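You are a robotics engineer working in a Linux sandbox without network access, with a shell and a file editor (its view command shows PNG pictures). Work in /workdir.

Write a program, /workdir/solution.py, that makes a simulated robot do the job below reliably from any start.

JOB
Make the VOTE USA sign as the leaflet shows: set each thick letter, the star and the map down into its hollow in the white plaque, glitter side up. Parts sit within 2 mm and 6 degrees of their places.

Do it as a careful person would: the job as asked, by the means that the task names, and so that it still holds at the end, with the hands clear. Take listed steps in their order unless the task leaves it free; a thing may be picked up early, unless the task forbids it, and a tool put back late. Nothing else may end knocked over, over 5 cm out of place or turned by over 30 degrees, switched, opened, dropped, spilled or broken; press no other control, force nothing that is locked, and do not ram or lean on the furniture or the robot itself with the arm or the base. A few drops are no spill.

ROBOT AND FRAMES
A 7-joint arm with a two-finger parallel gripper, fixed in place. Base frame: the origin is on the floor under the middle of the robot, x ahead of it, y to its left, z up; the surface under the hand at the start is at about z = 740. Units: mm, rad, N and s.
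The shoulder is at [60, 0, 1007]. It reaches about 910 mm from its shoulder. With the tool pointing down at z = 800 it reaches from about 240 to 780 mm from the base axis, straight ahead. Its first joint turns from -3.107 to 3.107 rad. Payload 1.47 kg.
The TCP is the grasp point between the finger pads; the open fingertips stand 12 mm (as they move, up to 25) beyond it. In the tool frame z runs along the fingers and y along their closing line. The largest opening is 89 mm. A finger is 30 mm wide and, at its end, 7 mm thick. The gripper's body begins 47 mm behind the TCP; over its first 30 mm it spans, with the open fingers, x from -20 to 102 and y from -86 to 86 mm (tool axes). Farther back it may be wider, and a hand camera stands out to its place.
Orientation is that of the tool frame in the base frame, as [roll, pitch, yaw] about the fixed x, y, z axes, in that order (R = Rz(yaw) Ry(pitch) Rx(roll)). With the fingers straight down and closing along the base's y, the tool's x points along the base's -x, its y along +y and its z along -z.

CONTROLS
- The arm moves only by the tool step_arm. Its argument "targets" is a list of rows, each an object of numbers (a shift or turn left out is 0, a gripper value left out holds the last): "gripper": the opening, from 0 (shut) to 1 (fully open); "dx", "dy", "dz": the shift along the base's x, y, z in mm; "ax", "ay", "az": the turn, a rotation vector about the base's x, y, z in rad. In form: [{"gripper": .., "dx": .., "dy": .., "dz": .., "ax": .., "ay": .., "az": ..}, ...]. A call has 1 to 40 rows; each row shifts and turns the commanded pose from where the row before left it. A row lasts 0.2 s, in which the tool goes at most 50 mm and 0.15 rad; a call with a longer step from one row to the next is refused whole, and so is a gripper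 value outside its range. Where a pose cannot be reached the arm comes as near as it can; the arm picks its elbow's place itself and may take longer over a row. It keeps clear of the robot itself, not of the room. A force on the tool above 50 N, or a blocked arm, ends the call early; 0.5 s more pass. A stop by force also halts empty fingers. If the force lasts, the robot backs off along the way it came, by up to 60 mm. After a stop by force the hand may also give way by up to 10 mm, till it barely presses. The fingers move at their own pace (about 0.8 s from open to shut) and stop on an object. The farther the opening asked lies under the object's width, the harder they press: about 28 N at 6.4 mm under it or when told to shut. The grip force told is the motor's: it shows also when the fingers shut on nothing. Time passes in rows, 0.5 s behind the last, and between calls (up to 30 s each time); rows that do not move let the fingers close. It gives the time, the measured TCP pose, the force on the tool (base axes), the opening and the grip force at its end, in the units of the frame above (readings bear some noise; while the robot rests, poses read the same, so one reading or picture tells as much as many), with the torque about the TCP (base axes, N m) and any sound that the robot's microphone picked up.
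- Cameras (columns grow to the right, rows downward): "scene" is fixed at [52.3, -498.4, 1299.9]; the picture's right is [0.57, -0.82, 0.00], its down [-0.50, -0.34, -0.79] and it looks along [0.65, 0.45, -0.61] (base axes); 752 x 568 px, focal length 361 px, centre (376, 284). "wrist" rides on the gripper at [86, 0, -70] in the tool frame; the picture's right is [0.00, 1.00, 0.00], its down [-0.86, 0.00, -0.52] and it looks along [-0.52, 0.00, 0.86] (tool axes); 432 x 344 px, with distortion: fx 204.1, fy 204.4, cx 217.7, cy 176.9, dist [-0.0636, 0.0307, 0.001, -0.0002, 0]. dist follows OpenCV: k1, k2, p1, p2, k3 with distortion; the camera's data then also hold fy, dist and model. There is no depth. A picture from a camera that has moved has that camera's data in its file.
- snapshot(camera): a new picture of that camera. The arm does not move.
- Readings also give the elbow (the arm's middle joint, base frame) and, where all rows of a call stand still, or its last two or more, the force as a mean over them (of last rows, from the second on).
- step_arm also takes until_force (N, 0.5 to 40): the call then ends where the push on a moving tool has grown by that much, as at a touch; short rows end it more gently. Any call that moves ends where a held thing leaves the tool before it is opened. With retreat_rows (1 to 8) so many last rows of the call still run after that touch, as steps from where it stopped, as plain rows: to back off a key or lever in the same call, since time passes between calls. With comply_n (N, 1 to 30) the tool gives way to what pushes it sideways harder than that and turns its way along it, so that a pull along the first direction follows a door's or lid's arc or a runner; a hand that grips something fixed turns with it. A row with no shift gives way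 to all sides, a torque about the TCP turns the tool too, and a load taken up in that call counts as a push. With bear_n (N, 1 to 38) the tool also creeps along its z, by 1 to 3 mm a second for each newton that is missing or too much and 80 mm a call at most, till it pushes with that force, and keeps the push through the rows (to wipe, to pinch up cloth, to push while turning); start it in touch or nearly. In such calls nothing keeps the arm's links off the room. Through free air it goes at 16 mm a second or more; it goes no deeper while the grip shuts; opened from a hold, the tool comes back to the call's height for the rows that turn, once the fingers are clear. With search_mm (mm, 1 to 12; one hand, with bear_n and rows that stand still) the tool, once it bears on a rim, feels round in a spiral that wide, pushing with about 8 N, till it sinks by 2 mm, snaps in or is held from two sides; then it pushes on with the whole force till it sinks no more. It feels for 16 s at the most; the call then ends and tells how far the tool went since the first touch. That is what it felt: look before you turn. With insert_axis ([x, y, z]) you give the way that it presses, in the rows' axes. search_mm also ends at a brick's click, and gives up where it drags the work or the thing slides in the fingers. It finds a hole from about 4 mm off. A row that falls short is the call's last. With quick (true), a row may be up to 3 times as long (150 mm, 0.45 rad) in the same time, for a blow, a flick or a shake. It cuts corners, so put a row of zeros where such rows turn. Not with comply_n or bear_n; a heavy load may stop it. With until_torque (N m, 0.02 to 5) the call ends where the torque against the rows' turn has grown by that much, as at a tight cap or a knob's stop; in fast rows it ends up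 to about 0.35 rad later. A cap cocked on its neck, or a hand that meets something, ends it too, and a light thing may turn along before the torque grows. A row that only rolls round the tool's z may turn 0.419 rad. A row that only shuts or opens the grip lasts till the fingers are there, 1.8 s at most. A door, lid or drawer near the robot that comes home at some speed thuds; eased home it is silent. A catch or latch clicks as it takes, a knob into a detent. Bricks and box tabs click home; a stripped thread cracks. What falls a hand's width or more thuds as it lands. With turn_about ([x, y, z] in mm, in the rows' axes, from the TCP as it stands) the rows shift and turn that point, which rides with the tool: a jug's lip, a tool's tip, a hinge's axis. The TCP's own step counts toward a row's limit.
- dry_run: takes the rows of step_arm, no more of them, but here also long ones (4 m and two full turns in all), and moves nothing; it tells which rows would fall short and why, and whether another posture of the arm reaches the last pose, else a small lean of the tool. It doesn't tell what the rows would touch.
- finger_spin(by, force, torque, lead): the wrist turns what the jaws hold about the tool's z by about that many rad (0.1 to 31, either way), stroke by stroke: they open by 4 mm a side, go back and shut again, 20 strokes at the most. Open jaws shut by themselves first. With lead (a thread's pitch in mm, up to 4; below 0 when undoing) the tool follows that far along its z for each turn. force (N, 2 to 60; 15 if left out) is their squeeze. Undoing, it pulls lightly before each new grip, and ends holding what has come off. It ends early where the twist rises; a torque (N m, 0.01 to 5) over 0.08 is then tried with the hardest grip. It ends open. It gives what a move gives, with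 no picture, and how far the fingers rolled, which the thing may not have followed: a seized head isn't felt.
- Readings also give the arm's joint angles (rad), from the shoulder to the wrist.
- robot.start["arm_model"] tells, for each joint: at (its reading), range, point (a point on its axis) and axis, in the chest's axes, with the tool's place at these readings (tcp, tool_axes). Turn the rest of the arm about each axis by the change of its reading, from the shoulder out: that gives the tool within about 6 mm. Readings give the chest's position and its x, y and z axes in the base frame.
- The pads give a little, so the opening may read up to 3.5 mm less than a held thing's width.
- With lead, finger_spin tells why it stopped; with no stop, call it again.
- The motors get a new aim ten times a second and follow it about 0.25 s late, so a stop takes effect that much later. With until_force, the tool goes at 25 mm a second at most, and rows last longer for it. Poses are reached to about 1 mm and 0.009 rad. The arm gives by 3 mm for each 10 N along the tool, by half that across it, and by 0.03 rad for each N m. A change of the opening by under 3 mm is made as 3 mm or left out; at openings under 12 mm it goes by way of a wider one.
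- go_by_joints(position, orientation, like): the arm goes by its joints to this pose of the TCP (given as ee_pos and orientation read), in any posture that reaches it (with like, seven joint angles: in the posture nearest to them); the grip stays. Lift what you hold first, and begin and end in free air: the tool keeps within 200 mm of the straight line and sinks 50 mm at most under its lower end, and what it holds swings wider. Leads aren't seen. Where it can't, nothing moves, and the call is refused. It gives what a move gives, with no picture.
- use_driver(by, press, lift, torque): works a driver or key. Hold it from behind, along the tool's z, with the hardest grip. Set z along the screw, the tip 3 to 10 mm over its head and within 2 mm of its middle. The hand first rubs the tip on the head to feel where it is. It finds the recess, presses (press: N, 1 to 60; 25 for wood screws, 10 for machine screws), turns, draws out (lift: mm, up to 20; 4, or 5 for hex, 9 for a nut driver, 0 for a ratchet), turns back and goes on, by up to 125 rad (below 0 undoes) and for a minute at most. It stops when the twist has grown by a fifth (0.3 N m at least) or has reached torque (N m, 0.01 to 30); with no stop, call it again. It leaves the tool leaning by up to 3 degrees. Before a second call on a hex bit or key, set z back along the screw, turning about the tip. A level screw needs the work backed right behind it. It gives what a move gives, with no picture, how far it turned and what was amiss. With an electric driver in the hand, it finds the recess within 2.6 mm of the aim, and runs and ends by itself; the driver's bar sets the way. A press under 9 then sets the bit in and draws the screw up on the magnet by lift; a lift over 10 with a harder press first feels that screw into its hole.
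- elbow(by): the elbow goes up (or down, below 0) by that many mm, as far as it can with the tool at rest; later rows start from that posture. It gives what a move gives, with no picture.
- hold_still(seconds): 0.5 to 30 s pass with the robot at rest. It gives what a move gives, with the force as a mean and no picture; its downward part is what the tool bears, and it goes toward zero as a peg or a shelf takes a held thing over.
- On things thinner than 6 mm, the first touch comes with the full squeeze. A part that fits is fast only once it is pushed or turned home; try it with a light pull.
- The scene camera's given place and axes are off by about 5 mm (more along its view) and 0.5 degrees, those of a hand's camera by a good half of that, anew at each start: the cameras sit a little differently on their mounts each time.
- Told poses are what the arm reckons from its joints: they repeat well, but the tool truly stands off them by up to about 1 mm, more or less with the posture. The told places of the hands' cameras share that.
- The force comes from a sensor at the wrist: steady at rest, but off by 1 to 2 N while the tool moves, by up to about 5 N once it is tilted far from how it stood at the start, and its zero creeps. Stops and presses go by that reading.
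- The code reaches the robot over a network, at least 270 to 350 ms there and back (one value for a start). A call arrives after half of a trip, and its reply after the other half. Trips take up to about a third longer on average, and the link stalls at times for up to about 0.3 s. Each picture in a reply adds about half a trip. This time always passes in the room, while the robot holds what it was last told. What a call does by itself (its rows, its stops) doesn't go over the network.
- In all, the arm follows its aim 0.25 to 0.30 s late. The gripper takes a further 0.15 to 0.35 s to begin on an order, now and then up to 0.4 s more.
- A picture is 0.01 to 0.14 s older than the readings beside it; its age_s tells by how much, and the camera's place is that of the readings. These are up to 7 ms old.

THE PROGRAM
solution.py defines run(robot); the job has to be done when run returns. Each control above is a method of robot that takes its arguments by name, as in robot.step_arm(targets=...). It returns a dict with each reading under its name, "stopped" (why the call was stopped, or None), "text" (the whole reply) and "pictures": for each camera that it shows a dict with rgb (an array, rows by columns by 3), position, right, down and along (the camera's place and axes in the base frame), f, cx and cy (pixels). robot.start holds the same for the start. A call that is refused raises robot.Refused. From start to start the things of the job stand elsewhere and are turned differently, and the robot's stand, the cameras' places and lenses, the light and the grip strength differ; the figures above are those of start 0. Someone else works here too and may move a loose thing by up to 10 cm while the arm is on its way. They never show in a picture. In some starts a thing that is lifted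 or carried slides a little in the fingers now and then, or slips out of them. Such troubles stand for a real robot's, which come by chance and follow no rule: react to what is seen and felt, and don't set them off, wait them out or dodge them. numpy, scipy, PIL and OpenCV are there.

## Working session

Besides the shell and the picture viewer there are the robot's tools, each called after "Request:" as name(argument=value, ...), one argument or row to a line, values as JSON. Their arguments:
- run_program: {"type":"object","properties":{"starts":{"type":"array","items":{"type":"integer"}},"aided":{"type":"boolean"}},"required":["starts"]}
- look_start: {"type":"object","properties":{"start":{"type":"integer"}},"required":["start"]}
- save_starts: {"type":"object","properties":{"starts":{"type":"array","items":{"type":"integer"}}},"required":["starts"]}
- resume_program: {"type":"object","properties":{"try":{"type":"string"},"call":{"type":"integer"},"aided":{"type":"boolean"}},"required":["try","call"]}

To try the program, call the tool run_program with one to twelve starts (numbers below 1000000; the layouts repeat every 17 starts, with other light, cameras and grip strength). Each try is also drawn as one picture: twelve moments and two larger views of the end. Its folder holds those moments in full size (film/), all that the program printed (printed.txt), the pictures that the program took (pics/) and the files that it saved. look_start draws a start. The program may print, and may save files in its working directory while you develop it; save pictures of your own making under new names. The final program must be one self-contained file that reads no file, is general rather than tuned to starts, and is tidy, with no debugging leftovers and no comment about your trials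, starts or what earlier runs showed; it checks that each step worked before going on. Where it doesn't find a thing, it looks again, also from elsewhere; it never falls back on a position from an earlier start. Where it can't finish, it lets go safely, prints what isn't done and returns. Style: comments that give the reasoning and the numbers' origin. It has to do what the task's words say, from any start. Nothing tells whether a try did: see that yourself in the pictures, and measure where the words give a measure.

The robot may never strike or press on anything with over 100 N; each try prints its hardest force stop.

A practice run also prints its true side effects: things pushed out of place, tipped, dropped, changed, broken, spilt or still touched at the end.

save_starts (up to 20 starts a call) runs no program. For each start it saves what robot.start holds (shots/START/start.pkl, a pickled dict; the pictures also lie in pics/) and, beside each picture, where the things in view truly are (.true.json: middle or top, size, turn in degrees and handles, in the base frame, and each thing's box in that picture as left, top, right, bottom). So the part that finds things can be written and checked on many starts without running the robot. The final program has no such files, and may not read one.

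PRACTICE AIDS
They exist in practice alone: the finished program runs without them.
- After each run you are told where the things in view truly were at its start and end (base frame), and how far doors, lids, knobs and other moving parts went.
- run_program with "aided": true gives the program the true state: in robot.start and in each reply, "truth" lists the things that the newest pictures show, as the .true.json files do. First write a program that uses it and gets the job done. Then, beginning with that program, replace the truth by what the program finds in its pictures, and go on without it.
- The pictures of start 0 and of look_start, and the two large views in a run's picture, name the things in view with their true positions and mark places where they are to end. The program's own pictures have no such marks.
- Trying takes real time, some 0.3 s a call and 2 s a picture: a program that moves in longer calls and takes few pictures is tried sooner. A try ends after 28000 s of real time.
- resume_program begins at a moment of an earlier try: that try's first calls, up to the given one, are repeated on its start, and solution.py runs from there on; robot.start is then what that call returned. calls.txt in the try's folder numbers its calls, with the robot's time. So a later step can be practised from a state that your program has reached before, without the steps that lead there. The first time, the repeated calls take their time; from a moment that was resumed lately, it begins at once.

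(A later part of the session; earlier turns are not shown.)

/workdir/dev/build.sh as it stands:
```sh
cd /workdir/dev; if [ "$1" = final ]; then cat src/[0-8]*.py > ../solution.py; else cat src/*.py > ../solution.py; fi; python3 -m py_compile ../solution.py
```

```bash
cd /workdir/runs; for r in 049_*; do echo == $r; grep -E "DROP|BODY.* 25 |FINAL|face_down [TF]|SLIP|turn_up [sm]|rescue [sm]|catch.*False|Error" $r/notes.txt | grep -v '#' | cut -c1-100; done; sh ../dev/build.sh
```

```text
== 049_start414
  195 DROP star stand
  245    catch star star False
  275 BODY star 25 5 ([373.0, 485.0, 761.0], 90) -> [374. 484. 759.] 90 s0.33
  335    turn_up star True
  335    rescue star True
  348    rescue star True
  377    is_star_face_down True
  413    turn_up star True
  457    catch star star False
  488 BODY star 25 5 ([376.0, 487.0, 760.0], 90) -> [378. 488. 759.] 90 s0.32
  549    turn_up star True
  549    rescue star True
  567    rescue star True
  571    is_star_face_down False
  708 DROP map stand
  800 BODY map 25 5 ([699.0, 124.0, 762.0], 90) -> [700. 124. 762.] 90 s0.37
  846    turn_up map True
  846    rescue map True
  860    rescue map True
  914 FINAL [('red star', 760.0, 0), ('glitter m', 760.0, 0)]
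== 049_start416
  228 DROP star flip
  245    rescue star True
  268    is_star_face_down True
  312    turn_up star True
  370 BODY star 25 5 ([429.0, 192.0, 757.0], 90) -> [428. 191. 758.] 89 s0.40
  418    turn_up star True
  418    rescue star True
  434    rescue star True
  437    is_star_face_down False
  600 DROP map flip
  674 BODY map 25 5 ([391.0, 155.0, 762.0], 90) -> [391. 155. 761.] 91 s0.34
  719    turn_up map True
  719    rescue map True
  734    rescue map True
  820 FINAL [('red star', 760.0, 0), ('glitter m', 760.0, 0)]
== 049_start419
  224 DROP star stand
  307 BODY star 25 5 ([726.0, 46.0, 761.0], 90) -> [726.  48. 759.] 91 s0.30
  357    turn_up star True
  357    rescue star True
  372    rescue star True
  406    is_star_face_down True
  445    turn_up star True
  522 BODY star 25 5 ([729.0, 47.0, 757.0], 90) -> [730.  49. 759.] 91 s0.31
  573    turn_up star True
  573    rescue star True
  588    rescue star True
  591    is_star_face_down False
  601    is_star_face_down False
  610    is_star_face_down False
  785 DROP map flip
  874 BODY map 25 5 ([596.0, -47.0, 748.0], 180) -> [596. -45. 749.] 179 s0.63
  923    turn_up map True
  923    rescue map True
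 1012 BODY map 25 5 ([608.0, -22.0, 761.0], 90) -> [608. -20. 761.] 90 s0.41
 1058    turn_up map True
 1058    rescue map True
 1073    rescue map True
 1180 FINAL [('red star', 760.0, 0), ('glitter m', 760.0, 0)]
```

```bash
cd /workdir; cat dev/build.sh; wc -l dev/src/*; cat dev/src/80_job.py
```

```text
cd /workdir/dev; if [ "$1" = final ]; then cat src/[0-8]*.py > ../solution.py; else cat src/*.py > ../solution.py; fi; python3 -m py_compile ../solution.py
    22 dev/src/00_head.py
   182 dev/src/10_kit.py
   241 dev/src/20_view.py
    36 dev/src/30_plaque.py
    96 dev/src/40_room.py
   148 dev/src/50_parts.py
   159 dev/src/55_fallen.py
   244 dev/src/60_plan.py
   153 dev/src/70_arm.py
   856 dev/src/80_job.py
    85 dev/src/99_debug.py
  2222 total

# ---------------------------------------------------------------- the job

SURE = 0.7  # share of an outline that has to lie on edges for a thing to count as recognised
RELEASE = 3.0  # by which each pad opens from a seated part
OVER_LEAFLET = 285.0  # TCP over the plaque at which the fingertips pass over the leaflet
RESCUES = 6  # steps spent on a lost part before the others go first; a face-down one takes three or four

# Where a part is tried in its hollow: the middle, then two rings of a lattice finer than the play.
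# The third number turns it, in mm at its farthest point.
OFFSETS = np.array([(0, 0, 0), (0.7, 0, 0), (-0.7, 0, 0), (0, 0, 0.7), (0, 0, -0.7)]
                   + [(*(0.7 * unit(np.radians(angle))), 0) for angle in (60, 240, 120, 300)]
                   + [(*(1.3 * unit(np.radians(angle))), 0) for angle in (30, 210, 150, 330, 90, 270)])


class GiveUp(Exception):
    """The job cannot go on."""


class Job:
    def __init__(self, robot):
        self.robot, self.arm = robot, Arm(robot)
        self.room = None
        self.plaque, self.top = None, 740.0 + PLAQUE_HEIGHT  # the top is measured by touch later
        self.loose = {}  # part: its last Sighting
        self.seated = []
        self.lost = {}  # part: near where it slipped out or leans
        self.overturned = {}  # part: the room that it takes up, as (shape, pose, top)
        self.rescues = collections.Counter()  # part: steps spent on getting it back
        self.facing = {}  # part: where its glitter side pointed when a rescue last set it down
        self.speckles = []  # of the star's glitter side, from before it was first lifted
        self.disturbed = False  # something has fallen on the plaque or been fetched from it
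        self.hold = None

    # ------------------------------------------------------------ getting about

    def travel(self, goal):
        """Go to a pose by a free way; False if there is none or the arm was stopped."""
        arm, carrying = self.arm, self.hold is not None
        arm.lean = np.zeros(3)
        way = self.room.route(arm.aim, goal, arm.opening, carrying)
        return way is not None and all(arm.go(pose, step=20 if carrying else 40) for pose in way)

    @property
    def level(self):
        """The height of travel; it clears a lost part that has fallen on top of others."""
        return self.room.z + HOVER + (22 if self.lost else 0)

    def hover(self, poses):
        return np.where(np.arange(5) == 2, self.level, poses)

    def straighten(self):
        """If the arm is askew, set it right, high over the plaque, where there is room to turn.

        With the hand 430 mm out the upper arm stands nearly upright, so the hand sways little. On
        the way it turns no more than it must, since it may start close to the wall.
        """
        arm, outward = self.arm, bearing(self.plaque)
        if not arm.is_askew:
            return
        turn = np.clip(bearing(arm.aim) - arm.aim[3], -2.4, 2.4)
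        spot = np.r_[SHOULDER[:2] + 430 * unit(outward), self.top + OVER_LEAFLET, outward - turn, 0]
        if self.room is None:
            arm.go(spot)
        elif not self.travel(spot):
            return
        arm.straighten()

    def look_down(self, xy, higher=0, skip=0, slant=(0, 0)):
        """A view from as straight above a point, or as near to a slant, as the room allows; or None."""
        target = np.r_[xy[:2], self.room.z + PART_HEIGHT]
        poses = self.room.viewpoints(target, self.level + higher, self.arm.camera, self.arm.aim[3], slant)
        for pose in poses[skip::10][:4]:
            if self.travel(pose):
                if self.arm.opening < FULL_OPENING - 3:
                    self.arm.open_to(FULL_OPENING)
                return self.arm.look()
        return None

    def look_round(self, xy):
        """Slanting views of a point from five sides, each taken only when it is asked for."""
        slants = 0.55 * unit(self.room.table[2] + np.arange(5) * 2 * np.pi / 5)
        return filter(None, (self.look_down(xy, slant=slant) for slant in slants))

    def things(self, but=None):
        """What lies on the table, as (shape, pose, top)."""
        return ([(PLAQUE, self.plaque, self.top)]
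                + [(part, self.home(part), self.seated_top) for part in self.seated if part is not but]
                + [(part, seen.pose, seen.top) for part, seen in self.loose.items() if part is not but]
                + [thing for part, thing in self.overturned.items() if part is not but and part in self.lost])

    def home(self, part):
        return compose(self.plaque, part.home)

    @property
    def seated_top(self):
        return self.top - HOLLOW_DEPTH + PART_HEIGHT

    # ------------------------------------------------------------ learning the place

    def spot_plaque(self):
        """The plaque's rough pose. The arm may hide it from the fixed camera; then it draws back and
        looks round, turning gently, since nothing is known of the room yet."""
        arm = self.arm
        outward, scene = bearing(arm.aim), View(self.robot.start["pictures"]["scene"])
        side = np.sign(outward - arm.aim[3]) or 1
        for turn in (None, 2.4, 1.3, 0, -1.3, -2.4):
            if turn is not None:
                arm.lift_to(max(self.top + OVER_LEAFLET, arm.aim[2]))
                back = np.r_[SHOULDER[:2] + 310 * unit(outward), arm.aim[2:]]
                if arm.go(back) and not arm.go(np.r_[back[:3], outward - side * turn, 0], until_force=TOUCH):
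                    arm.go(back)
                scene = View(self.robot.snapshot(camera="scene")["pictures"]["scene"])
            pose, score = max((spot_plaque(view, (350, 0), 550, self.top) for view in (scene, arm.look())),
                              key=lambda found: found[1])
            if score > 0.4:
                return pose
        raise GiveUp("the plaque was not found")

    def circle_plaque(self):
        """Views from high above the plaque, all round; they give its pose and a first calibration."""
        arm = self.arm
        high = self.top + OVER_LEAFLET
        arm.lift_to(max(high, arm.aim[2]))
        for _ in range(3):
            self.straighten()
            outward = bearing(self.plaque)
            spot = np.r_[self.plaque[:2] - 30 * unit(outward), high]
            side = np.sign(bearing(arm.aim) - arm.aim[3]) or 1
            views = []
            for turn in (2.4, 1.4, 0.45, -0.45, -1.4, -2.4):
                arm.go(np.r_[spot, outward - side * turn, 0])
                views.append(arm.look())
            self.plaque, _ = spot_plaque(views[-1], self.plaque, 130, self.top)
            plaque, _, mount, shares = calibrate(views, self.plaque, self.top, arm.mount, (10, 6, 3, 2))
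            if shares.min() > 0.6:  # otherwise it was moved between the views
                self.plaque, arm.mount = plaque, mount
                for view in views:
                    view.set_mount(mount)
                return views
        raise GiveUp("the plaque could not be measured")

    def measure_room(self, views):
        """Find the table's front, then go along it, looking ahead, to its end; then the leaflet."""
        arm, z = self.arm, self.top - PLAQUE_HEIGHT
        front = find_front(views, self.plaque, z)
        if front is None:
            raise GiveUp("the table's edge was not found")
        end, u, along = None, 0.0, []
        for _ in range(4):
            for turn in (-0.35, 0.35):  # two views, so that the fingers hide nothing in both
                pose = unwound(np.r_[placed([u, 130], front), arm.aim[2], front[2] + np.pi + turn, 0])
                pose[3] = bearing(pose) + np.clip(pose[3] - bearing(pose), -2.4, 2.4)
                if reachable(pose):
                    arm.go(pose)
                    along.append(arm.look())
            end = find_end(views + along, front, self.plaque, z)
            room_left = 350 if end is None else local(end[:2], front)[0] - u
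            if room_left < 280:
                break
            u += room_left - 230
        if end is None:
            end = compose(front, [u + 230, 0, 0])  # the table goes on farther than the arm can reach
        self.room = Room(end, z, find_leaflet(views + along, end, z))

    def feel(self, places, height):
        """The height that the shut fingers feel at one of these places, within 10 mm; or None."""
        arm, tip = self.arm, fingertip(0)
        poses = unwound([np.r_[xy[:2], height + tip, arm.aim[3] + turn, 0]
                         for xy in places for turn in np.radians(np.arange(0, 360, 15))])
        poses = poses[reachable(poses) & (self.room.clearance(poses, 0) > TIGHT)]
        for pose in poses[np.argsort(abs(poses[:, 3] - arm.aim[3]), kind="stable")][:3]:
            arm.open_to(0)
            if self.travel(self.hover(pose)):
                arm.lift_to(pose[2] + 10)
                touched = not arm.lower_to(pose[2] - 10, step=1.5)
                height = arm.position[2] - tip
                self.let_go(0)
                return height if touched else None
        return None

    def touch_plaque(self):
        """Feel the plaque's height, on the bare strip between its two rows."""
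        top = self.feel(placed([[-20, 0], [-70, 0], [30, 0]], self.plaque), self.top)
        if top is not None:
            self.top, self.room.z = top, top - PLAQUE_HEIGHT
        return top is not None

    def refine_camera(self, high_views):
        """Add close views of both ends of the plaque, from either side, to the calibration."""
        arm, views = self.arm, []
        arm.lift_to(self.room.z + 110)
        arm.open_to(FULL_OPENING)
        for turn, x in ((1.5, -60), (1.5, 60), (0, 0), (-1.5, 60), (-1.5, -60)):
            pose = np.r_[placed([x, 0], self.plaque), self.room.z + 110, 0, 0]
            pose[3] = bearing(pose) + turn * np.sign(high_views[-1].hand[1][1, 0] or 1)
            if reachable(pose) and self.room.clearance(pose, FULL_OPENING) > MARGIN and self.travel(pose):
                views.append(arm.look())
        plaque, _, mount, shares = calibrate(high_views + views, self.plaque, self.top, arm.mount, (5, 3, 2, 2))
        if len(views) < 2 or shares.min() < 0.6:
            return False
        self.plaque, arm.mount = plaque, mount
        return True

    def learn_place(self):
        self.plaque = self.spot_plaque()
        for _ in range(3):
            views = self.circle_plaque()
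            self.measure_room(views)
            if self.touch_plaque() and self.refine_camera(views):
                return
        raise GiveUp("the camera could not be calibrated")

    # ------------------------------------------------------------ keeping track of things

    def track_plaque(self, view):
        """Measure the plaque anew in this view; if it has been moved, find it. False if that fails."""
        empty = [part for part in PARTS if part not in self.seated]
        pose, top, (seen, matched) = fit_plaque([view], self.plaque, self.top, empty)
        if matched < 0.5 * seen or seen < 40:
            pose, _ = spot_plaque(view, self.plaque, 130, self.top)
            pose, top, (seen, matched) = fit_plaque([view], pose, self.top, empty)
        if matched < 0.5 * seen or seen < 40:
            return False
        self.plaque = pose
        return True

    def review_plaque(self):
        """Measure the plaque anew from high enough to see it whole, even if it has been moved."""
        for skip in (0, 4, 8):
            view = self.look_down(self.plaque, 150, skip)
            if view and self.track_plaque(view):
                return
        raise GiveUp("the plaque was not found again")

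    def missing(self):
        return [part for part in PARTS if part not in self.seated and part not in self.loose]

    def recognise(self, view, xy, half, res):
        """Bring the loose parts within half of a point up to date. Gives the places where something
        looks like a part without being recognised, the likeliest first."""
        top = self.room.z + PART_HEIGHT
        grid, matches = match_parts(view, [part for part in PARTS if part not in self.seated], xy, half, top, res)
        on_table = ((self.room.inset(grid.xy) > 0) & (self.room.gap(grid.points) > 5)
                    & (PLAQUE.distance(grid.points, self.plaque) > 0))
        found, likeness = [], 0
        for part, (score, yaw) in matches.items():
            pose, best = grid.peak(score * on_table, yaw)
            if best > 0.3:
                found.append((part, fit_part([view], part, pose, top)))
            # The pale star and map match about 0.2 lower than the letters.
            likeness = np.maximum(likeness, (score + (0 if part.gold else 0.2)) * on_table)
        taken = []
        for part, seen in sorted(found, key=lambda pair: -pair[1].share):
            if seen.share > SURE and all(np.linalg.norm(seen.pose[:2] - other) > 20 for other in taken):
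                self.loose = {other: known for other, known in self.loose.items()
                              if np.linalg.norm(known.pose[:2] - seen.pose[:2]) > 20}
                self.loose[part] = seen
                taken.append(seen.pose[:2])
        for shape, pose, _ in self.things():
            likeness = likeness * (shape.distance(grid.points, pose) > 12)
        places = []
        while np.max(likeness) > 0.55:
            place, _ = grid.peak(likeness, likeness)
            places.append(place[:2])
            likeness *= np.linalg.norm(grid.xy - place[:2], axis=-1) > 35
        return places

    def search(self, wanted):
        """Look over the table until the wanted parts are found; then closely at doubtful places."""
        spots = [(u, v) for row, u in enumerate(np.arange(-90, -OWN_LENGTH, -180))
                 for v in ((90, 230, 370) if row == 0 else (220, 80) if row % 2 else (80, 220))]
        doubtful = []
        for spot in placed(np.array(spots, float), self.room.table):
            if not set(wanted) & set(self.missing()):
                return
            view = self.look_down(spot, 100)
            doubtful += self.recognise(view, spot, 150, 1.5) if view else []
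        visited = []
        for place in doubtful:
            known = visited + [seen.pose[:2] for seen in self.loose.values()]
            if set(wanted) & set(self.missing()) and all(np.linalg.norm(xy - place) > 25 for xy in known):
                visited.append(place)
                view = self.look_down(place)
                if view:
                    self.recognise(view, place, 60, 1.0)
< truncated lines 301-561 >
...ot self.is_seated(part):
            self.seated.remove(part)
            self.lost[part] = self.home(part)[:2]

    def shift(self, part, view):
        """Carry a part to a roomy spot; False if there is no way to."""
        seen = self.loose[part]
        grip = self.shifting_grip(part, seen, grips_of(part, SHIFTING_TILTS, SHIFTING_TIPS))
        if grip is None or next(self.roomy_poses(part, seen, *grip), None) is None:
            return False
        if self.pick(part, view, *grip):
            self.put_away(itertools.chain(self.roomy_poses(part, seen, *grip), [seen.pose]))
        return True

    def drag(self, part):
        """Pull a part that the open fingers cannot get at towards the open; False if there is no way to."""
        arm, seen, plan = self.arm, self.loose[part], self.dragging_way(part)
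        if plan is None:
            return False
        pose, way = plan
        arm.open_to(0)
        if not self.travel(self.hover(pose)):
            return False
        arm.settle(pose)
        if not arm.lower_to(pose[2] - 6, step=1.5) and arm.position[2] < pose[2] + 4:
            arm.lift_to(arm.aim[2] - 2)  # about 6 N, as the arm gives
            arm.move(arm.aim + np.r_[way, 0, 0, 0], step=5)
            self.loose[part] = seen._replace(pose=seen.pose + np.r_[way, 0])
        arm.lift_to(self.level)
        return True

    def make_room(self, part, view):
        """Move a part to where it can be gripped; False if there is no way to."""
        return self.shift(part, view) or self.drag(part)

    def move_neighbour(self, part, xy, within):
        """Move the nearest part that may be in the way of the one at xy; False if none can be moved."""
        distance = {other: np.linalg.norm(seen.pose[:2] - xy)
                    for other, seen in self.loose.items() if other is not part}
        for other in sorted(distance, key=distance.get):
            view = distance[other] < within and self.locate(other)
            if view and self.make_room(other, view):
                return True
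        return False

    def put_away(self, poses):
        """Set the held part down at the first of these poses that works."""
        if not any(self.set_down(pose) for pose in poses):
            raise GiveUp("a part could not be set down")

    # ------------------------------------------------------------ mishaps

    def after_slip(self):
        """Note where the held part got lost. If it still hangs in the fingers, set it down first."""
        arm = self.arm
        self.lost[self.hold.part], self.disturbed = arm.position[:2], True
        arm.open_to(0)
        if arm.opening > 4:
            arm.lower_to(self.room.z + fingertip(0))
        self.let_go(arm.opening + 1.5 + 2 * RELEASE)

    def catch(self, part, shape, seen, tilts=SHIFTING_TILTS):
        """Take up a fallen part as if it had this level shape; False if it was not caught.

        It may lean, so the fingers open wide and go down by touch, as deep as its neighbours allow.
        """
        arm = self.arm
        grips = (self.shifting_grip(part, seen, grips_of(shape, tilts, tips), slack)
                 for tips, slack in itertools.product((3.5, 7.5, 11.5), (2 * SLACK, SLACK)))
        grip = next(filter(None, grips), None)
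        if grip is None or self.room.inset(seen.pose[:2]) < 0:
            return False
        pose, width = grip
        opening = width + 2 * SLACK
        if finger_gap(pose[None], np.array([opening + 2 * SLACK]), self.things(but=part))[0] > 2:
            opening += 2 * SLACK
        arm.open_to(opening)
        if not self.travel(self.hover(pose)):
            return False
        self.disturbed = True
        narrow = max(width - 14, 0)  # no farther, since the fingertips swing down as they shut
        if not arm.lower_to(pose[2]):
            arm.lift_to(arm.position[2] + 1 + fingertip(narrow) - fingertip(opening))
        arm.open_to(narrow)
        if abs(arm.opening - width) > 10:
            self.let_go(opening)
            return False
        arm.grip()
        self.lift(part, seen)
        return True

    def retrieve(self, part, seen, drop):
        """Take a part that is still face up off what it lies on, and set it on the table, on its
        lowest corner; False if it was not caught."""
        if not self.catch(part, part, seen):
            return False
        arm, hold = self.arm, self.hold
        self.hold = hold._replace(origin=hold.origin - drop * arm.rotation[2])
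        tool = self.tool_at(seen.pose, seen.top - PART_HEIGHT - drop)
        self.put_away(self.roomy_poses(part, seen._replace(top=seen.top - drop), tool, hold.opening + 1.5))
        del self.lost[part]
        return True

    def turn_up(self, part, body):
        """Bring a part one step nearer to lying face up on the table; False if it was not caught.

        From wherever it is, it is carried to open table. If it stands, it is pushed over there. If
        it lies flat on its face, or stands so low that a push would only slide it, the hand tilts
        from one side to the other on the way, which stands it on end.
        """
        arm, (shape, seen) = self.arm, stand_in(part, body)
        height = np.ptp(prism(part, 2)[0] @ body.axes[2])
        low = height < 2 * PART_HEIGHT - 1 if is_standing(body) else body.axes[2, 2] < -0.96
        turning = low and self.catch(part, shape, seen, TURNING_TILTS)
        if not (turning or self.catch(part, shape, seen)):
            return False
        tilt = sum(TURNING_TILTS) - arm.aim[4] if turning else arm.aim[4]
        glitter = body.axes[:, 2] @ arm.rotation  # in the tool frame
        back = -np.sign(glitter[1]) if is_standing(body) and not low else 0
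        if not any(self.travel(self.hover(pose)) for pose in self.righting_poses(part, tilt, 28 * back)):
            raise GiveUp("there is no room to turn a part over")
        arm.lower_to(self.room.z + 20)
        self.lost[part] = (arm.position + arm.rotation @ self.hold.origin)[:2]
        self.facing[part] = arm.rotation @ glitter
        self.let_go(self.hold.opening + 2 * SLACK)
        if back:
            self.push_over(self.lost[part], back * arm.rotation[:2, 1], height)
        return True

    def push_over(self, xy, way, height):
        """Tip a standing part onto its back, by a push near its top; lower down it would only slide."""
        arm, start = self.arm, PART_HEIGHT / 2 + 2 * FINGER_END + 5
        pose = np.r_[xy - start * way, self.room.z + height - 9 + fingertip(0), arm.aim[3], 0]
        arm.lift_to(max(self.level, pose[2] + 20))  # the map may stand higher than the hand travels
        arm.open_to(0)
        if self.travel(np.r_[pose[:2], arm.aim[2], pose[3:]]) and arm.lower_to(pose[2]):
            # Its top edge rises by about 4 mm as it tips, and has to pass its foot by some way.
            arm.move(pose + np.r_[(start + 14) * way, 4, 0, 0], step=2, until_force=2 * TOUCH)
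        arm.lift_to(self.level)

    def examine(self, part, xy):
        """The Body of a lost part near this point, or None."""
        views = list(self.look_round(xy))
        if len(views) < 3:
            return None
        body = Traces(views, xy, self.room, self.things(but=part)).find(part, 25)
        if part is STAR:  # its two sides look alike here; a wrong guess is caught once it lies flat
            likely = self.facing[part] if part in self.facing and is_standing(body) else [0, 0, 1]
            if body.axes[:, 2] @ likely < 0:
                body = body._replace(axes=body.axes * [-1, 1, -1])
        return body if body.score > (0.35 if part.gold else 0.25) else None

    def is_star_face_down(self, first_view):
        """The star has glitter and the same outline on both sides, but not the same speckle. Views of
        one side correlate by 0.4 to 0.8, those of different sides by under 0.2."""
        if not self.speckles:
            return False
        seen, misses = self.loose[STAR], 0
        for view in itertools.chain([first_view], self.look_round(seen.pose)):
            fit = fit_part([view], STAR, seen.pose, seen.top)
            now = [speckle(view, STAR, fit.pose + [0, 0, twist], fit.top) for twist in STAR.twists]
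            if np.inner(now, self.speckles).max() > 0.3:
                return False
            misses += fit.share > 0.5
        return misses >= 3

    def is_on_table(self, part, view, centre, places):
        """Whether a view shows a lost part face up on the table, at one of the places that other views
        have suggested. If not, this view's suggestions are added to them."""
        suggested = self.recognise(view, centre, 130, 1.5)
        if part in self.loose:
            # If it lies flat on another part, two views place it 4 mm or more apart.
            if any(np.linalg.norm(self.loose[part].pose[:2] - place) < 3 for place in places):
                del self.lost[part]
                return True
            suggested.append(self.loose.pop(part).pose[:2])
        places += suggested
        return False

    def fetch(self, part, views, centre, ruled_out):
        """Look in these views for a part that does not lie face up on the table, and help it on."""
        for seen in spot_fallen(views, part, centre, self.room.z, self.things()):
            if self.retrieve(part, *upright(part, seen)):
                return True
        xy = Traces(views, centre, self.room, self.things()).find(part, 130, ruled_out).middle[:2]
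        body = self.examine(part, xy)
        if body is None:
            ruled_out.append(xy)
            return False
        points = prism(part, 2)[0] @ body.axes.T
        hull = Shape(cv2.convexHull(np.ascontiguousarray(points[:, :2], np.float32))[:, 0])
        self.overturned[part] = hull, np.r_[body.middle[:2], 0], body.middle[2] + points[:, 2].max()
        return self.turn_up(part, body) or self.move_neighbour(part, body.middle[:2], 70)

    def rescue(self, part):
        """Find a lost part and bring it nearer to lying on the table; False if it is not found."""
        xy, ruled_out = self.lost[part], []
        self.loose.pop(part, None)
        self.overturned.pop(part, None)
        self.arm.lift_to(self.level)
        self.review_plaque()
        if np.linalg.norm(xy - self.home(part)[:2]) < 15 and self.is_seated(part):  # it fell into place
            self.seated.append(part)
            del self.lost[part]
            return True
        for turn, centre in enumerate((xy, xy, *placed([[-65, 0], [65, 0]], self.plaque))):
            views, places = [], []
            asides = 45 * unit(0.7 * turn + np.arange(4) * np.pi / 2)
            for view in filter(None, (self.look_down(centre + aside, 30) for aside in asides)):
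                views.append(view)
                if self.is_on_table(part, view, centre, places):
                    return True
            closer = places and self.look_down(min(places, key=lambda place: np.linalg.norm(place - centre)))
            if closer and self.is_on_table(part, closer, centre, places):
                return True
            if views and self.fetch(part, views, centre, ruled_out):
                return True
            if turn == 0:  # it may have rolled off
                self.search([part])
            if part in self.loose:
                self.lost[part] = self.loose[part].pose[:2]
                return True
        return False

    # ------------------------------------------------------------ the work

    def attempt(self, part):
        """Bring a part one step nearer to its hollow; False if nothing can be done for it."""
        last = self.loose[part].pose if part in self.loose else self.plaque
        view = self.locate(part)
        if view is None:  # it may lean, or lie on something
            self.lost.setdefault(part, last[:2])
            return self.rescues[part] < RESCUES
        seen = self.loose[part]
        if part is STAR and self.is_star_face_down(view):
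            self.lost[part] = seen.pose[:2]
            axes = Rotation.from_euler("ZY", [seen.pose[2], np.pi]).as_matrix()
            body = Body(np.r_[seen.pose[:2], seen.top - PART_HEIGHT / 2], axes, seen.share)
            return self.turn_up(part, body) or self.move_neighbour(part, seen.pose[:2], 70)
        grip = self.setting_grip(part)
        if grip is None:
            return self.make_room(part, view) or self.move_neighbour(part, seen.pose[:2], 150)
        pose, width, twist = grip
        if self.pick(part, view, pose, width):
            if not self.insert(twist):
                self.put_away(itertools.chain(self.roomy_poses(part, seen, pose, width), [seen.pose]))
                self.review_plaque()
            else:
                self.confirm(part)
        return True

    def place(self, part):
        """Work on a part until it sits in its hollow; whatever slips out on the way is fetched first."""
        for _ in range(20):
            self.straighten()
            fallen = next((other for other in self.lost if self.rescues[other] < RESCUES), None)
            try:
                if fallen:
                    self.rescues[fallen] += 1
                    if not self.rescue(fallen):
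                        self.rescues[fallen] = RESCUES
                elif not self.attempt(part):
                    return
            except Slipped:
                self.after_slip()
            if part in self.seated:
                return

    def check_again(self):
        """Feel the seated parts again, since what fell or was fetched may have loosened one."""
        self.review_plaque()
        for part in list(self.seated):
            self.confirm(part)
        self.disturbed = False

    def work(self):
        self.learn_place()
        self.search(PARTS)
        for turn in range(4):  # a part that was out of reach or out of sight may be found by now
            before = set(self.seated)
            self.rescues.clear()
            for part in PARTS:
                if part not in self.seated:
                    self.place(part)
            if self.disturbed:
                self.check_again()
            if len(self.seated) == len(PARTS) or (turn > 0 and set(self.seated) == before):
                return

    def withdraw(self):
        """Leave nothing in the fingers, and take the hand up from the work."""
        arm = self.arm
        if self.hold:
            arm.gripped = None
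            arm.lower_to(self.room.z + fingertip(0))
            self.let_go(arm.opening + 1.5 + 2 * RELEASE)
        if self.room:
            arm.lift_to(max(self.level, arm.aim[2]))
            self.look_down(self.plaque, 150)


def run(robot):
    job = Job(robot)
    try:
        job.work()
    except (GiveUp, robot.Refused) as reason:
        print("Stopped:", reason)
    job.withdraw()
    left = [part.name for part in PARTS if part not in job.seated]
    print("Not in the plaque: " + ", ".join(left) if left else "All nine parts sit in their hollows.")
```

```bash
cd /workdir; sed -n 298,565p dev/src/80_job.py
```

```text
                if view:
                    self.recognise(view, xy, half, 1.0)
                if part in self.loose:
                    if skip == 0 and np.linalg.norm(self.loose[part].pose[:2] - xy) < 15:
                        return view
                    break
        return None

    # ------------------------------------------------------------ choosing grips

    def grip_costs(self, grips, pose, underside, slack, things):
        """Tool poses for these grips on a part at this pose, and how awkward each is (inf: impossible)."""
        poses = tool_for(grips.tool, pose, underside)
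        openings = grips.width + 2 * slack
        room = np.minimum(self.room.clearance(poses, openings), self.room.clearance(self.hover(poses), openings))
        cost = np.full(len(poses), np.inf)
        good = reachable(poses) & (room > TIGHT) & (openings < FULL_OPENING)
        fingers = finger_gap(poses[good], openings[good], things)
        cost[good] = np.where(fingers > 2, 4 / np.maximum(fingers, 1) + 15 / room[good], np.inf)
        return poses, cost

    def setting_costs(self, part):
        """The grips that can set a part into its hollow, what each costs there, and the part's turn
        against the hollow (other than 0 only for a symmetric part)."""
        grips = grips_of(part, SETTING_TILTS, SETTING_TIPS)
        # Across the part's height the fingers come to stand in the free strips beside its row.
        costs = np.array([2 * abs(np.sin(grips.tool[:, 3] + twist)) + self.grip_costs(
            grips, self.home(part) + [0, 0, twist], self.top - HOLLOW_DEPTH, RELEASE, self.things(but=part))[1]
            for twist in part.twists])
        cost = costs.min(0) + 6 * abs(grips.tool[:, 4]) - 0.4 * grips.firmness + 0.03 * grips.width
        good = np.isfinite(cost) & (grips.firmness > 3)
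        return Grip(*(column[good] for column in grips)), cost[good], part.twists[costs.argmin(0)][good]

    def setting_grip(self, part):
        """The best grip by which a part can be taken where it lies and set into its hollow:
        (tool pose, width, turn of the part against its hollow), or None."""
        grips, there, twists = self.setting_costs(part)
        poses, here = self.grip_costs(grips, self.loose[part].pose, self.room.z, SLACK, self.things(but=part))
        if not np.isfinite(here).any():
            return None
        k = np.argmin(here + there)
        return poses[k], grips.width[k], twists[k]

    def shifting_grip(self, part, seen, grips, slack=SLACK):
        """The best of these grips by which a part can be taken where it is seen: (tool pose, width), or None."""
        poses, cost = self.grip_costs(grips, seen.pose, seen.top - PART_HEIGHT, slack, self.things(but=part))
        cost += 4 * abs(grips.tool[:, 4]) - 0.4 * grips.firmness + 0.02 * grips.width
        cost += 25 * np.cross(seen.lean, tool_axes(poses)[..., 1])[:, 2] ** 2  # the sides that still stand upright
        k = np.argmin(cost)
        return (poses[k], grips.width[k]) if np.isfinite(cost[k]) else None

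    def roomy_poses(self, part, seen, tool, width):
        """Poses on free table, the best first, to which a part that is gripped with the tool at this
        pose can be carried, and where it can then be taken by a grip that sets it into its hollow."""
        others = self.things(but=part)
        spots = corners(np.arange(60 - OWN_LENGTH, -60, 15), np.arange(55, 330, 15), [self.room.z])
        spots = placed(spots, self.room.table)
        free = np.min([shape.distance(spots, pose) for shape, pose, _ in others], 0) - part.radius
        free = np.minimum(free, self.room.gap(spots) - part.radius - 10)
        cost = 0.01 * np.linalg.norm(spots[:, :2] - self.plaque[:2], axis=1) + 100 / np.clip(free, 1, 40)
        # Left of the plaque it would lie among the next job's things.
        cost += 3 * (local(spots, self.room.table)[:, 0] < local(self.plaque[:2], self.room.table)[0])
        grips, there, _ = self.setting_costs(part)
        inner = np.r_[local(tool[:2], seen.pose), tool[2] - seen.top + PART_HEIGHT, tool[3] - seen.pose[2], tool[4]]
        now = Grip(inner[None], np.array([width]), None)
        tried = []
        for spot in spots[np.argsort(cost)][np.sort(cost) < 20]:
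            if any(np.linalg.norm(spot - other) < 40 for other in tried):
                continue
            tried.append(spot)
            poses = [np.r_[spot[:2], yaw] for yaw in np.radians(np.arange(0, 360, 20))]
            costs = [self.grip_costs(now, pose, self.room.z, SLACK, others)[1][0]
                     + np.min(there + self.grip_costs(grips, pose, self.room.z, SLACK + 3, others)[1], initial=np.inf)
                     + 0.2 * abs(wrap(pose[2] + inner[3] - bearing(spot))) for pose in poses]
            for k in np.argsort(costs)[:min(np.isfinite(costs).sum(), 3)]:
                if self.room.route(self.hover(tool), self.hover(tool_for(inner, poses[k], 0)), width, True):
                    yield poses[k]
                    break

    def righting_poses(self, part, tilt, aside):
        """Tool poses with this tilt, the best first, at which the held part can be set on open table
        and has room to fall over by aside along the tool's y."""
        room, others = self.room, self.things(but=part)
        spots = placed(corners(np.arange(70 - OWN_LENGTH, -70, 20), np.arange(70, 330, 20), [room.z]), room.table)
        poses = unwound([np.r_[spot[:2], room.z + 36, yaw, tilt] for spot in spots for yaw in np.arange(0, 6.2, 0.26)])
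        poses = poses[reachable(poses) & reachable(self.hover(poses)) & reachable(poses * [1, 1, 1, 1, 0])]
        places = to_base(poses, np.array([[0, -aside / 2, 22], [0, aside, 22]]))
        free = np.min([shape.distance(places, pose) for shape, pose, _ in others]
                      + [room.gap(places) - 30, room.inset(places[..., :2]) - 20], (0, 2))
        gap = np.minimum(room.clearance(poses, 60), room.clearance(poses * [1, 1, 1, 1, 0], 60))
        cost = (300 / np.clip(free - part.radius, 1, 45) + 0.5 * abs(poses[:, 3] - self.arm.aim[3])
                + 0.01 * np.linalg.norm(poses[:, :2] - self.arm.aim[:2], axis=1))
        good = (gap > TIGHT) & (free > part.radius)
        return poses[good][np.argsort(cost[good])][::10]

    def dragging_way(self, part):
        """How a fingertip on its top can pull a part towards the open: (tool pose, shift), or None."""
        seen, others, room = self.loose[part], self.things(but=part), self.room
        steps = np.linspace(0, 1, 14)[:, None, None]
        ways = np.vstack([length * unit(room.table[2] + np.radians(np.arange(0, 360, 10)))
                          for length in (40, 80, 130)])
        swept = at_height(placed(trace(part.outer, 4)[0], seen.pose) + (steps * ways)[:, :, None], room.z)
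        near = np.min([shape.distance(swept, pose) for shape, pose, _ in others], 0).min(-1)
        wall, edge = room.gap(swept).min(-1), room.inset(swept[..., :2]).min(-1)
        far = np.linalg.norm(swept.mean(2)[..., :2] - SHOULDER[:2], axis=-1)
        ease = np.minimum(wall, 80) + 2 * np.minimum(near, 20) - 0.5 * np.maximum(far - 680, 0)
        gain = ease[-1] - ease[0] - 0.05 * np.linalg.norm(ways, axis=1)
        for gap, enough in ((near, 3), (wall, 5), (edge, 15)):
            gain[(gap < np.minimum(gap[0], enough) - 0.5).any(0)] = 0
        # The fingers' lowest edge bears on the part behind its middle, so that it cannot tip forward.
        core = placed(part.core, seen.pose)
        poses = np.array([(0, 0, 0, yaw, tilt) for yaw in room.table[2] + np.radians(np.arange(0, 360, 2.5))
                          for tilt in DRAGGING_TILTS])
        lowest = np.outer(np.sign(poses[:, 4]), [-FINGER_WIDTH / 2, 0, 0]) + [0, 0, fingertip(0)]
        poses[:, :3] = [0, 0, seen.top] - np.einsum("nij,nj->ni", tool_axes(poses), lowest)

        def gaps(poses):
            return np.where(reachable(poses), room.clearance(poses, 0), 0)

        for way in ways[np.argsort(-gain)[:np.sum(gain > 5)]]:
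            ahead = np.r_[seen.pose[:2], np.arctan2(way[1], way[0])]
            spots = placed([(-6, aside) for aside in (0, -2.5, 2.5, -5, 5)], ahead)
            spots = core[np.argmin(np.linalg.norm(core - spots[:, None], axis=-1), 1)]
            starts = unwound(np.vstack([poses + np.r_[spot, 0, 0, 0] for spot in spots]))
            starts = starts[gaps(starts) > TIGHTEST]
            track = starts + steps * np.r_[way, 0, 0, 0]
            gap = gaps(np.concatenate([track, self.hover(track[[0, -1]])])).min(0)
            good = (gap > TIGHTEST) & (finger_gap(starts, 0 * gap, others) > 2)
            if good.any():
                aside = abs(local(starts[:, :2], ahead)[:, 1])
                return starts[good][np.argmax((np.minimum(gap, 20) - 5 * abs(starts[:, 4]) - 0.2 * aside)[good])], way
        return None

    # ------------------------------------------------------------ handling

    def pick(self, part, top_view, pose, width):
        """Take a part with the tool at this pose; False if it is not where it was or was not caught."""
        arm, seen = self.arm, self.loose[part]
        arm.open_to(width + 2 * SLACK)
        if not self.travel(self.hover(pose)):
            return False
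        views = [top_view, arm.look()]
        again = fit_part(views, part, seen.pose, seen.top, play=0.3)
        if again.share < 0.4 or np.linalg.norm(again.pose[:2] - seen.pose[:2]) > 1.5:
            return False
        if part is STAR and not self.speckles:
            self.speckles = [speckle(view, part, again.pose, again.top) for view in views]
        arm.lift_to(pose[2] + 20)
        arm.settle(pose)
        down = arm.lower_to(pose[2])
        close = fit_part([arm.look()], part, again.pose, again.top)
        if not down or close.share < 0.3 or np.linalg.norm(close.pose[:2] - again.pose[:2]) > 3:
            arm.lift_to(self.level)
            return False
        arm.grip()
        if abs(arm.opening + 1.5 - width) > 4:
            self.let_go(width + 2 * SLACK)
            return False
        level = arm.pose[[0, 1, 3]]  # the pads centre the part between them and partly square it
        found, planned = relative(again.pose, level), relative(seen.pose, pose[[0, 1, 3]])
        held = compose(level, [found[0], planned[1], planned[2] + wrap(found[2] - planned[2]) / 2])
        del self.loose[part]
        self.lost.pop(part, None)
        self.lift(part, seen._replace(pose=held))
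        return True

    def lift(self, part, seen):
        arm = self.arm
        origin = np.r_[seen.pose[:2], seen.top - PART_HEIGHT] - arm.position
        self.hold = Hold(part, origin @ arm.rotation, seen.pose[2] - arm.pose[3], arm.opening)
        arm.lift_to(self.level)

    def let_go(self, opening):
        self.hold = None
        self.arm.open_to(opening)
        self.arm.lift_to(self.level)

    def tool_at(self, pose, underside):
        """The tool pose that brings the held part to this pose, with its underside at this height."""
        tool = np.r_[0, 0, 0, pose[2] - self.hold.heading, self.arm.aim[4]]
        tool[:3] = np.r_[pose[:2], underside] - tool_axes(tool) @ self.hold.origin
        return unwound(tool)

    def set_down(self, pose):
        """Set the held part on the table at this pose; False if that cannot be done."""
        arm, goal = self.arm, self.tool_at(pose, self.room.z)
        if not self.travel(self.hover(goal)):
            return False
        arm.lift_to(goal[2] + PART_HEIGHT + 12)
        arm.lower_to(goal[2] - 4)
        if arm.position[2] > goal[2] + PART_HEIGHT - 3:  # it stands on something
            arm.lift_to(self.level)
            return False
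        self.loose[self.hold.part] = Sighting(pose, self.room.z + PART_HEIGHT, 1)
        self.let_go(self.hold.opening + 2 * SLACK)
        return True

    def insert(self, twist):
        """Set the held part into its hollow; False if it does not go in.

        The errors of sight and arm together are about as large as the clearance, and the plaque is
        too light to be searched on under pressure. So the part is lowered with a light touch, and
        lifted and moved a little for as long as it lands on the rim.
        """
        arm, part, taken, views = self.arm, self.hold.part, self.hold, []

        def goal(offset=(0, 0, 0)):
            x, y, turn = offset
            pose = self.home(part) + np.r_[turned([x, y], arm.aim[3]), twist + turn / part.radius]
            return self.tool_at(pose, self.top - HOLLOW_DEPTH)

        def sight():
            views.append(arm.look())
            self.hold = fit_hold(views[-2:], taken)
            face = self.hold.top_face(views[-1])
            top = at_height(placed(part.outer, face), face[3])
            return self.track_plaque(views[-1].without(np.vstack([top, top - [0, 0, PART_HEIGHT]])))

        for _ in range(3):
            over = self.hover(goal())
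            if not (self.travel(over) and sight()):
                return False
            if np.linalg.norm(self.hover(goal()) - over) < 5:
                break
        floor = goal()[2]
        arm.move(goal() + [0, 0, HOLLOW_DEPTH + 16, 0, 0])
        arm.lower_to(floor + HOLLOW_DEPTH + 2.5)
        for count, offset in enumerate(OFFSETS):
            if count % 5 == 0 and not sight():
                break
            arm.settle(goal(offset), self.hold.origin)
            arm.lower_to(floor - 3, step=1)
            over_rim = arm.position[2] - floor - HOLLOW_DEPTH
            if over_rim < -2.5:
                self.seated.append(part)
                self.let_go(self.hold.opening + 1.5 + 2 * RELEASE)
                return True
            if abs(over_rim) > 1.5:  # the part has slid in the fingers and has to be taken anew
                break
            arm.lift_to(arm.position[2] + 2)
        arm.lift_to(self.level)
        return False

    def is_seated(self, part):
        """A part that leans on the rim of its hollow stands at least 3 mm too high in the middle."""
        top = self.feel([self.home(part)], self.seated_top)
        return top is not None and abs(top - self.seated_top) < 2

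    def confirm(self, part):
        if not self.is_seated(part):
            self.seated.remove(part)
            self.lost[part] = self.home(part)[:2]

    def shift(self, part, view):
        """Carry a part to a roomy spot; False if there is no way to."""
        seen = self.loose[part]
        grip = self.shifting_grip(part, seen, grips_of(part, SHIFTING_TILTS, SHIFTING_TIPS))
        if grip is None or next(self.roomy_poses(part, seen, *grip), None) is None:
            return False
        if self.pick(part, view, *grip):
            self.put_away(itertools.chain(self.roomy_poses(part, seen, *grip), [seen.pose]))
        return True

    def drag(self, part):
        """Pull a part that the open fingers cannot get at towards the open; False if there is no way to."""
        arm, seen, plan = self.arm, self.loose[part], self.dragging_way(part)
        if plan is None:
            return False
```

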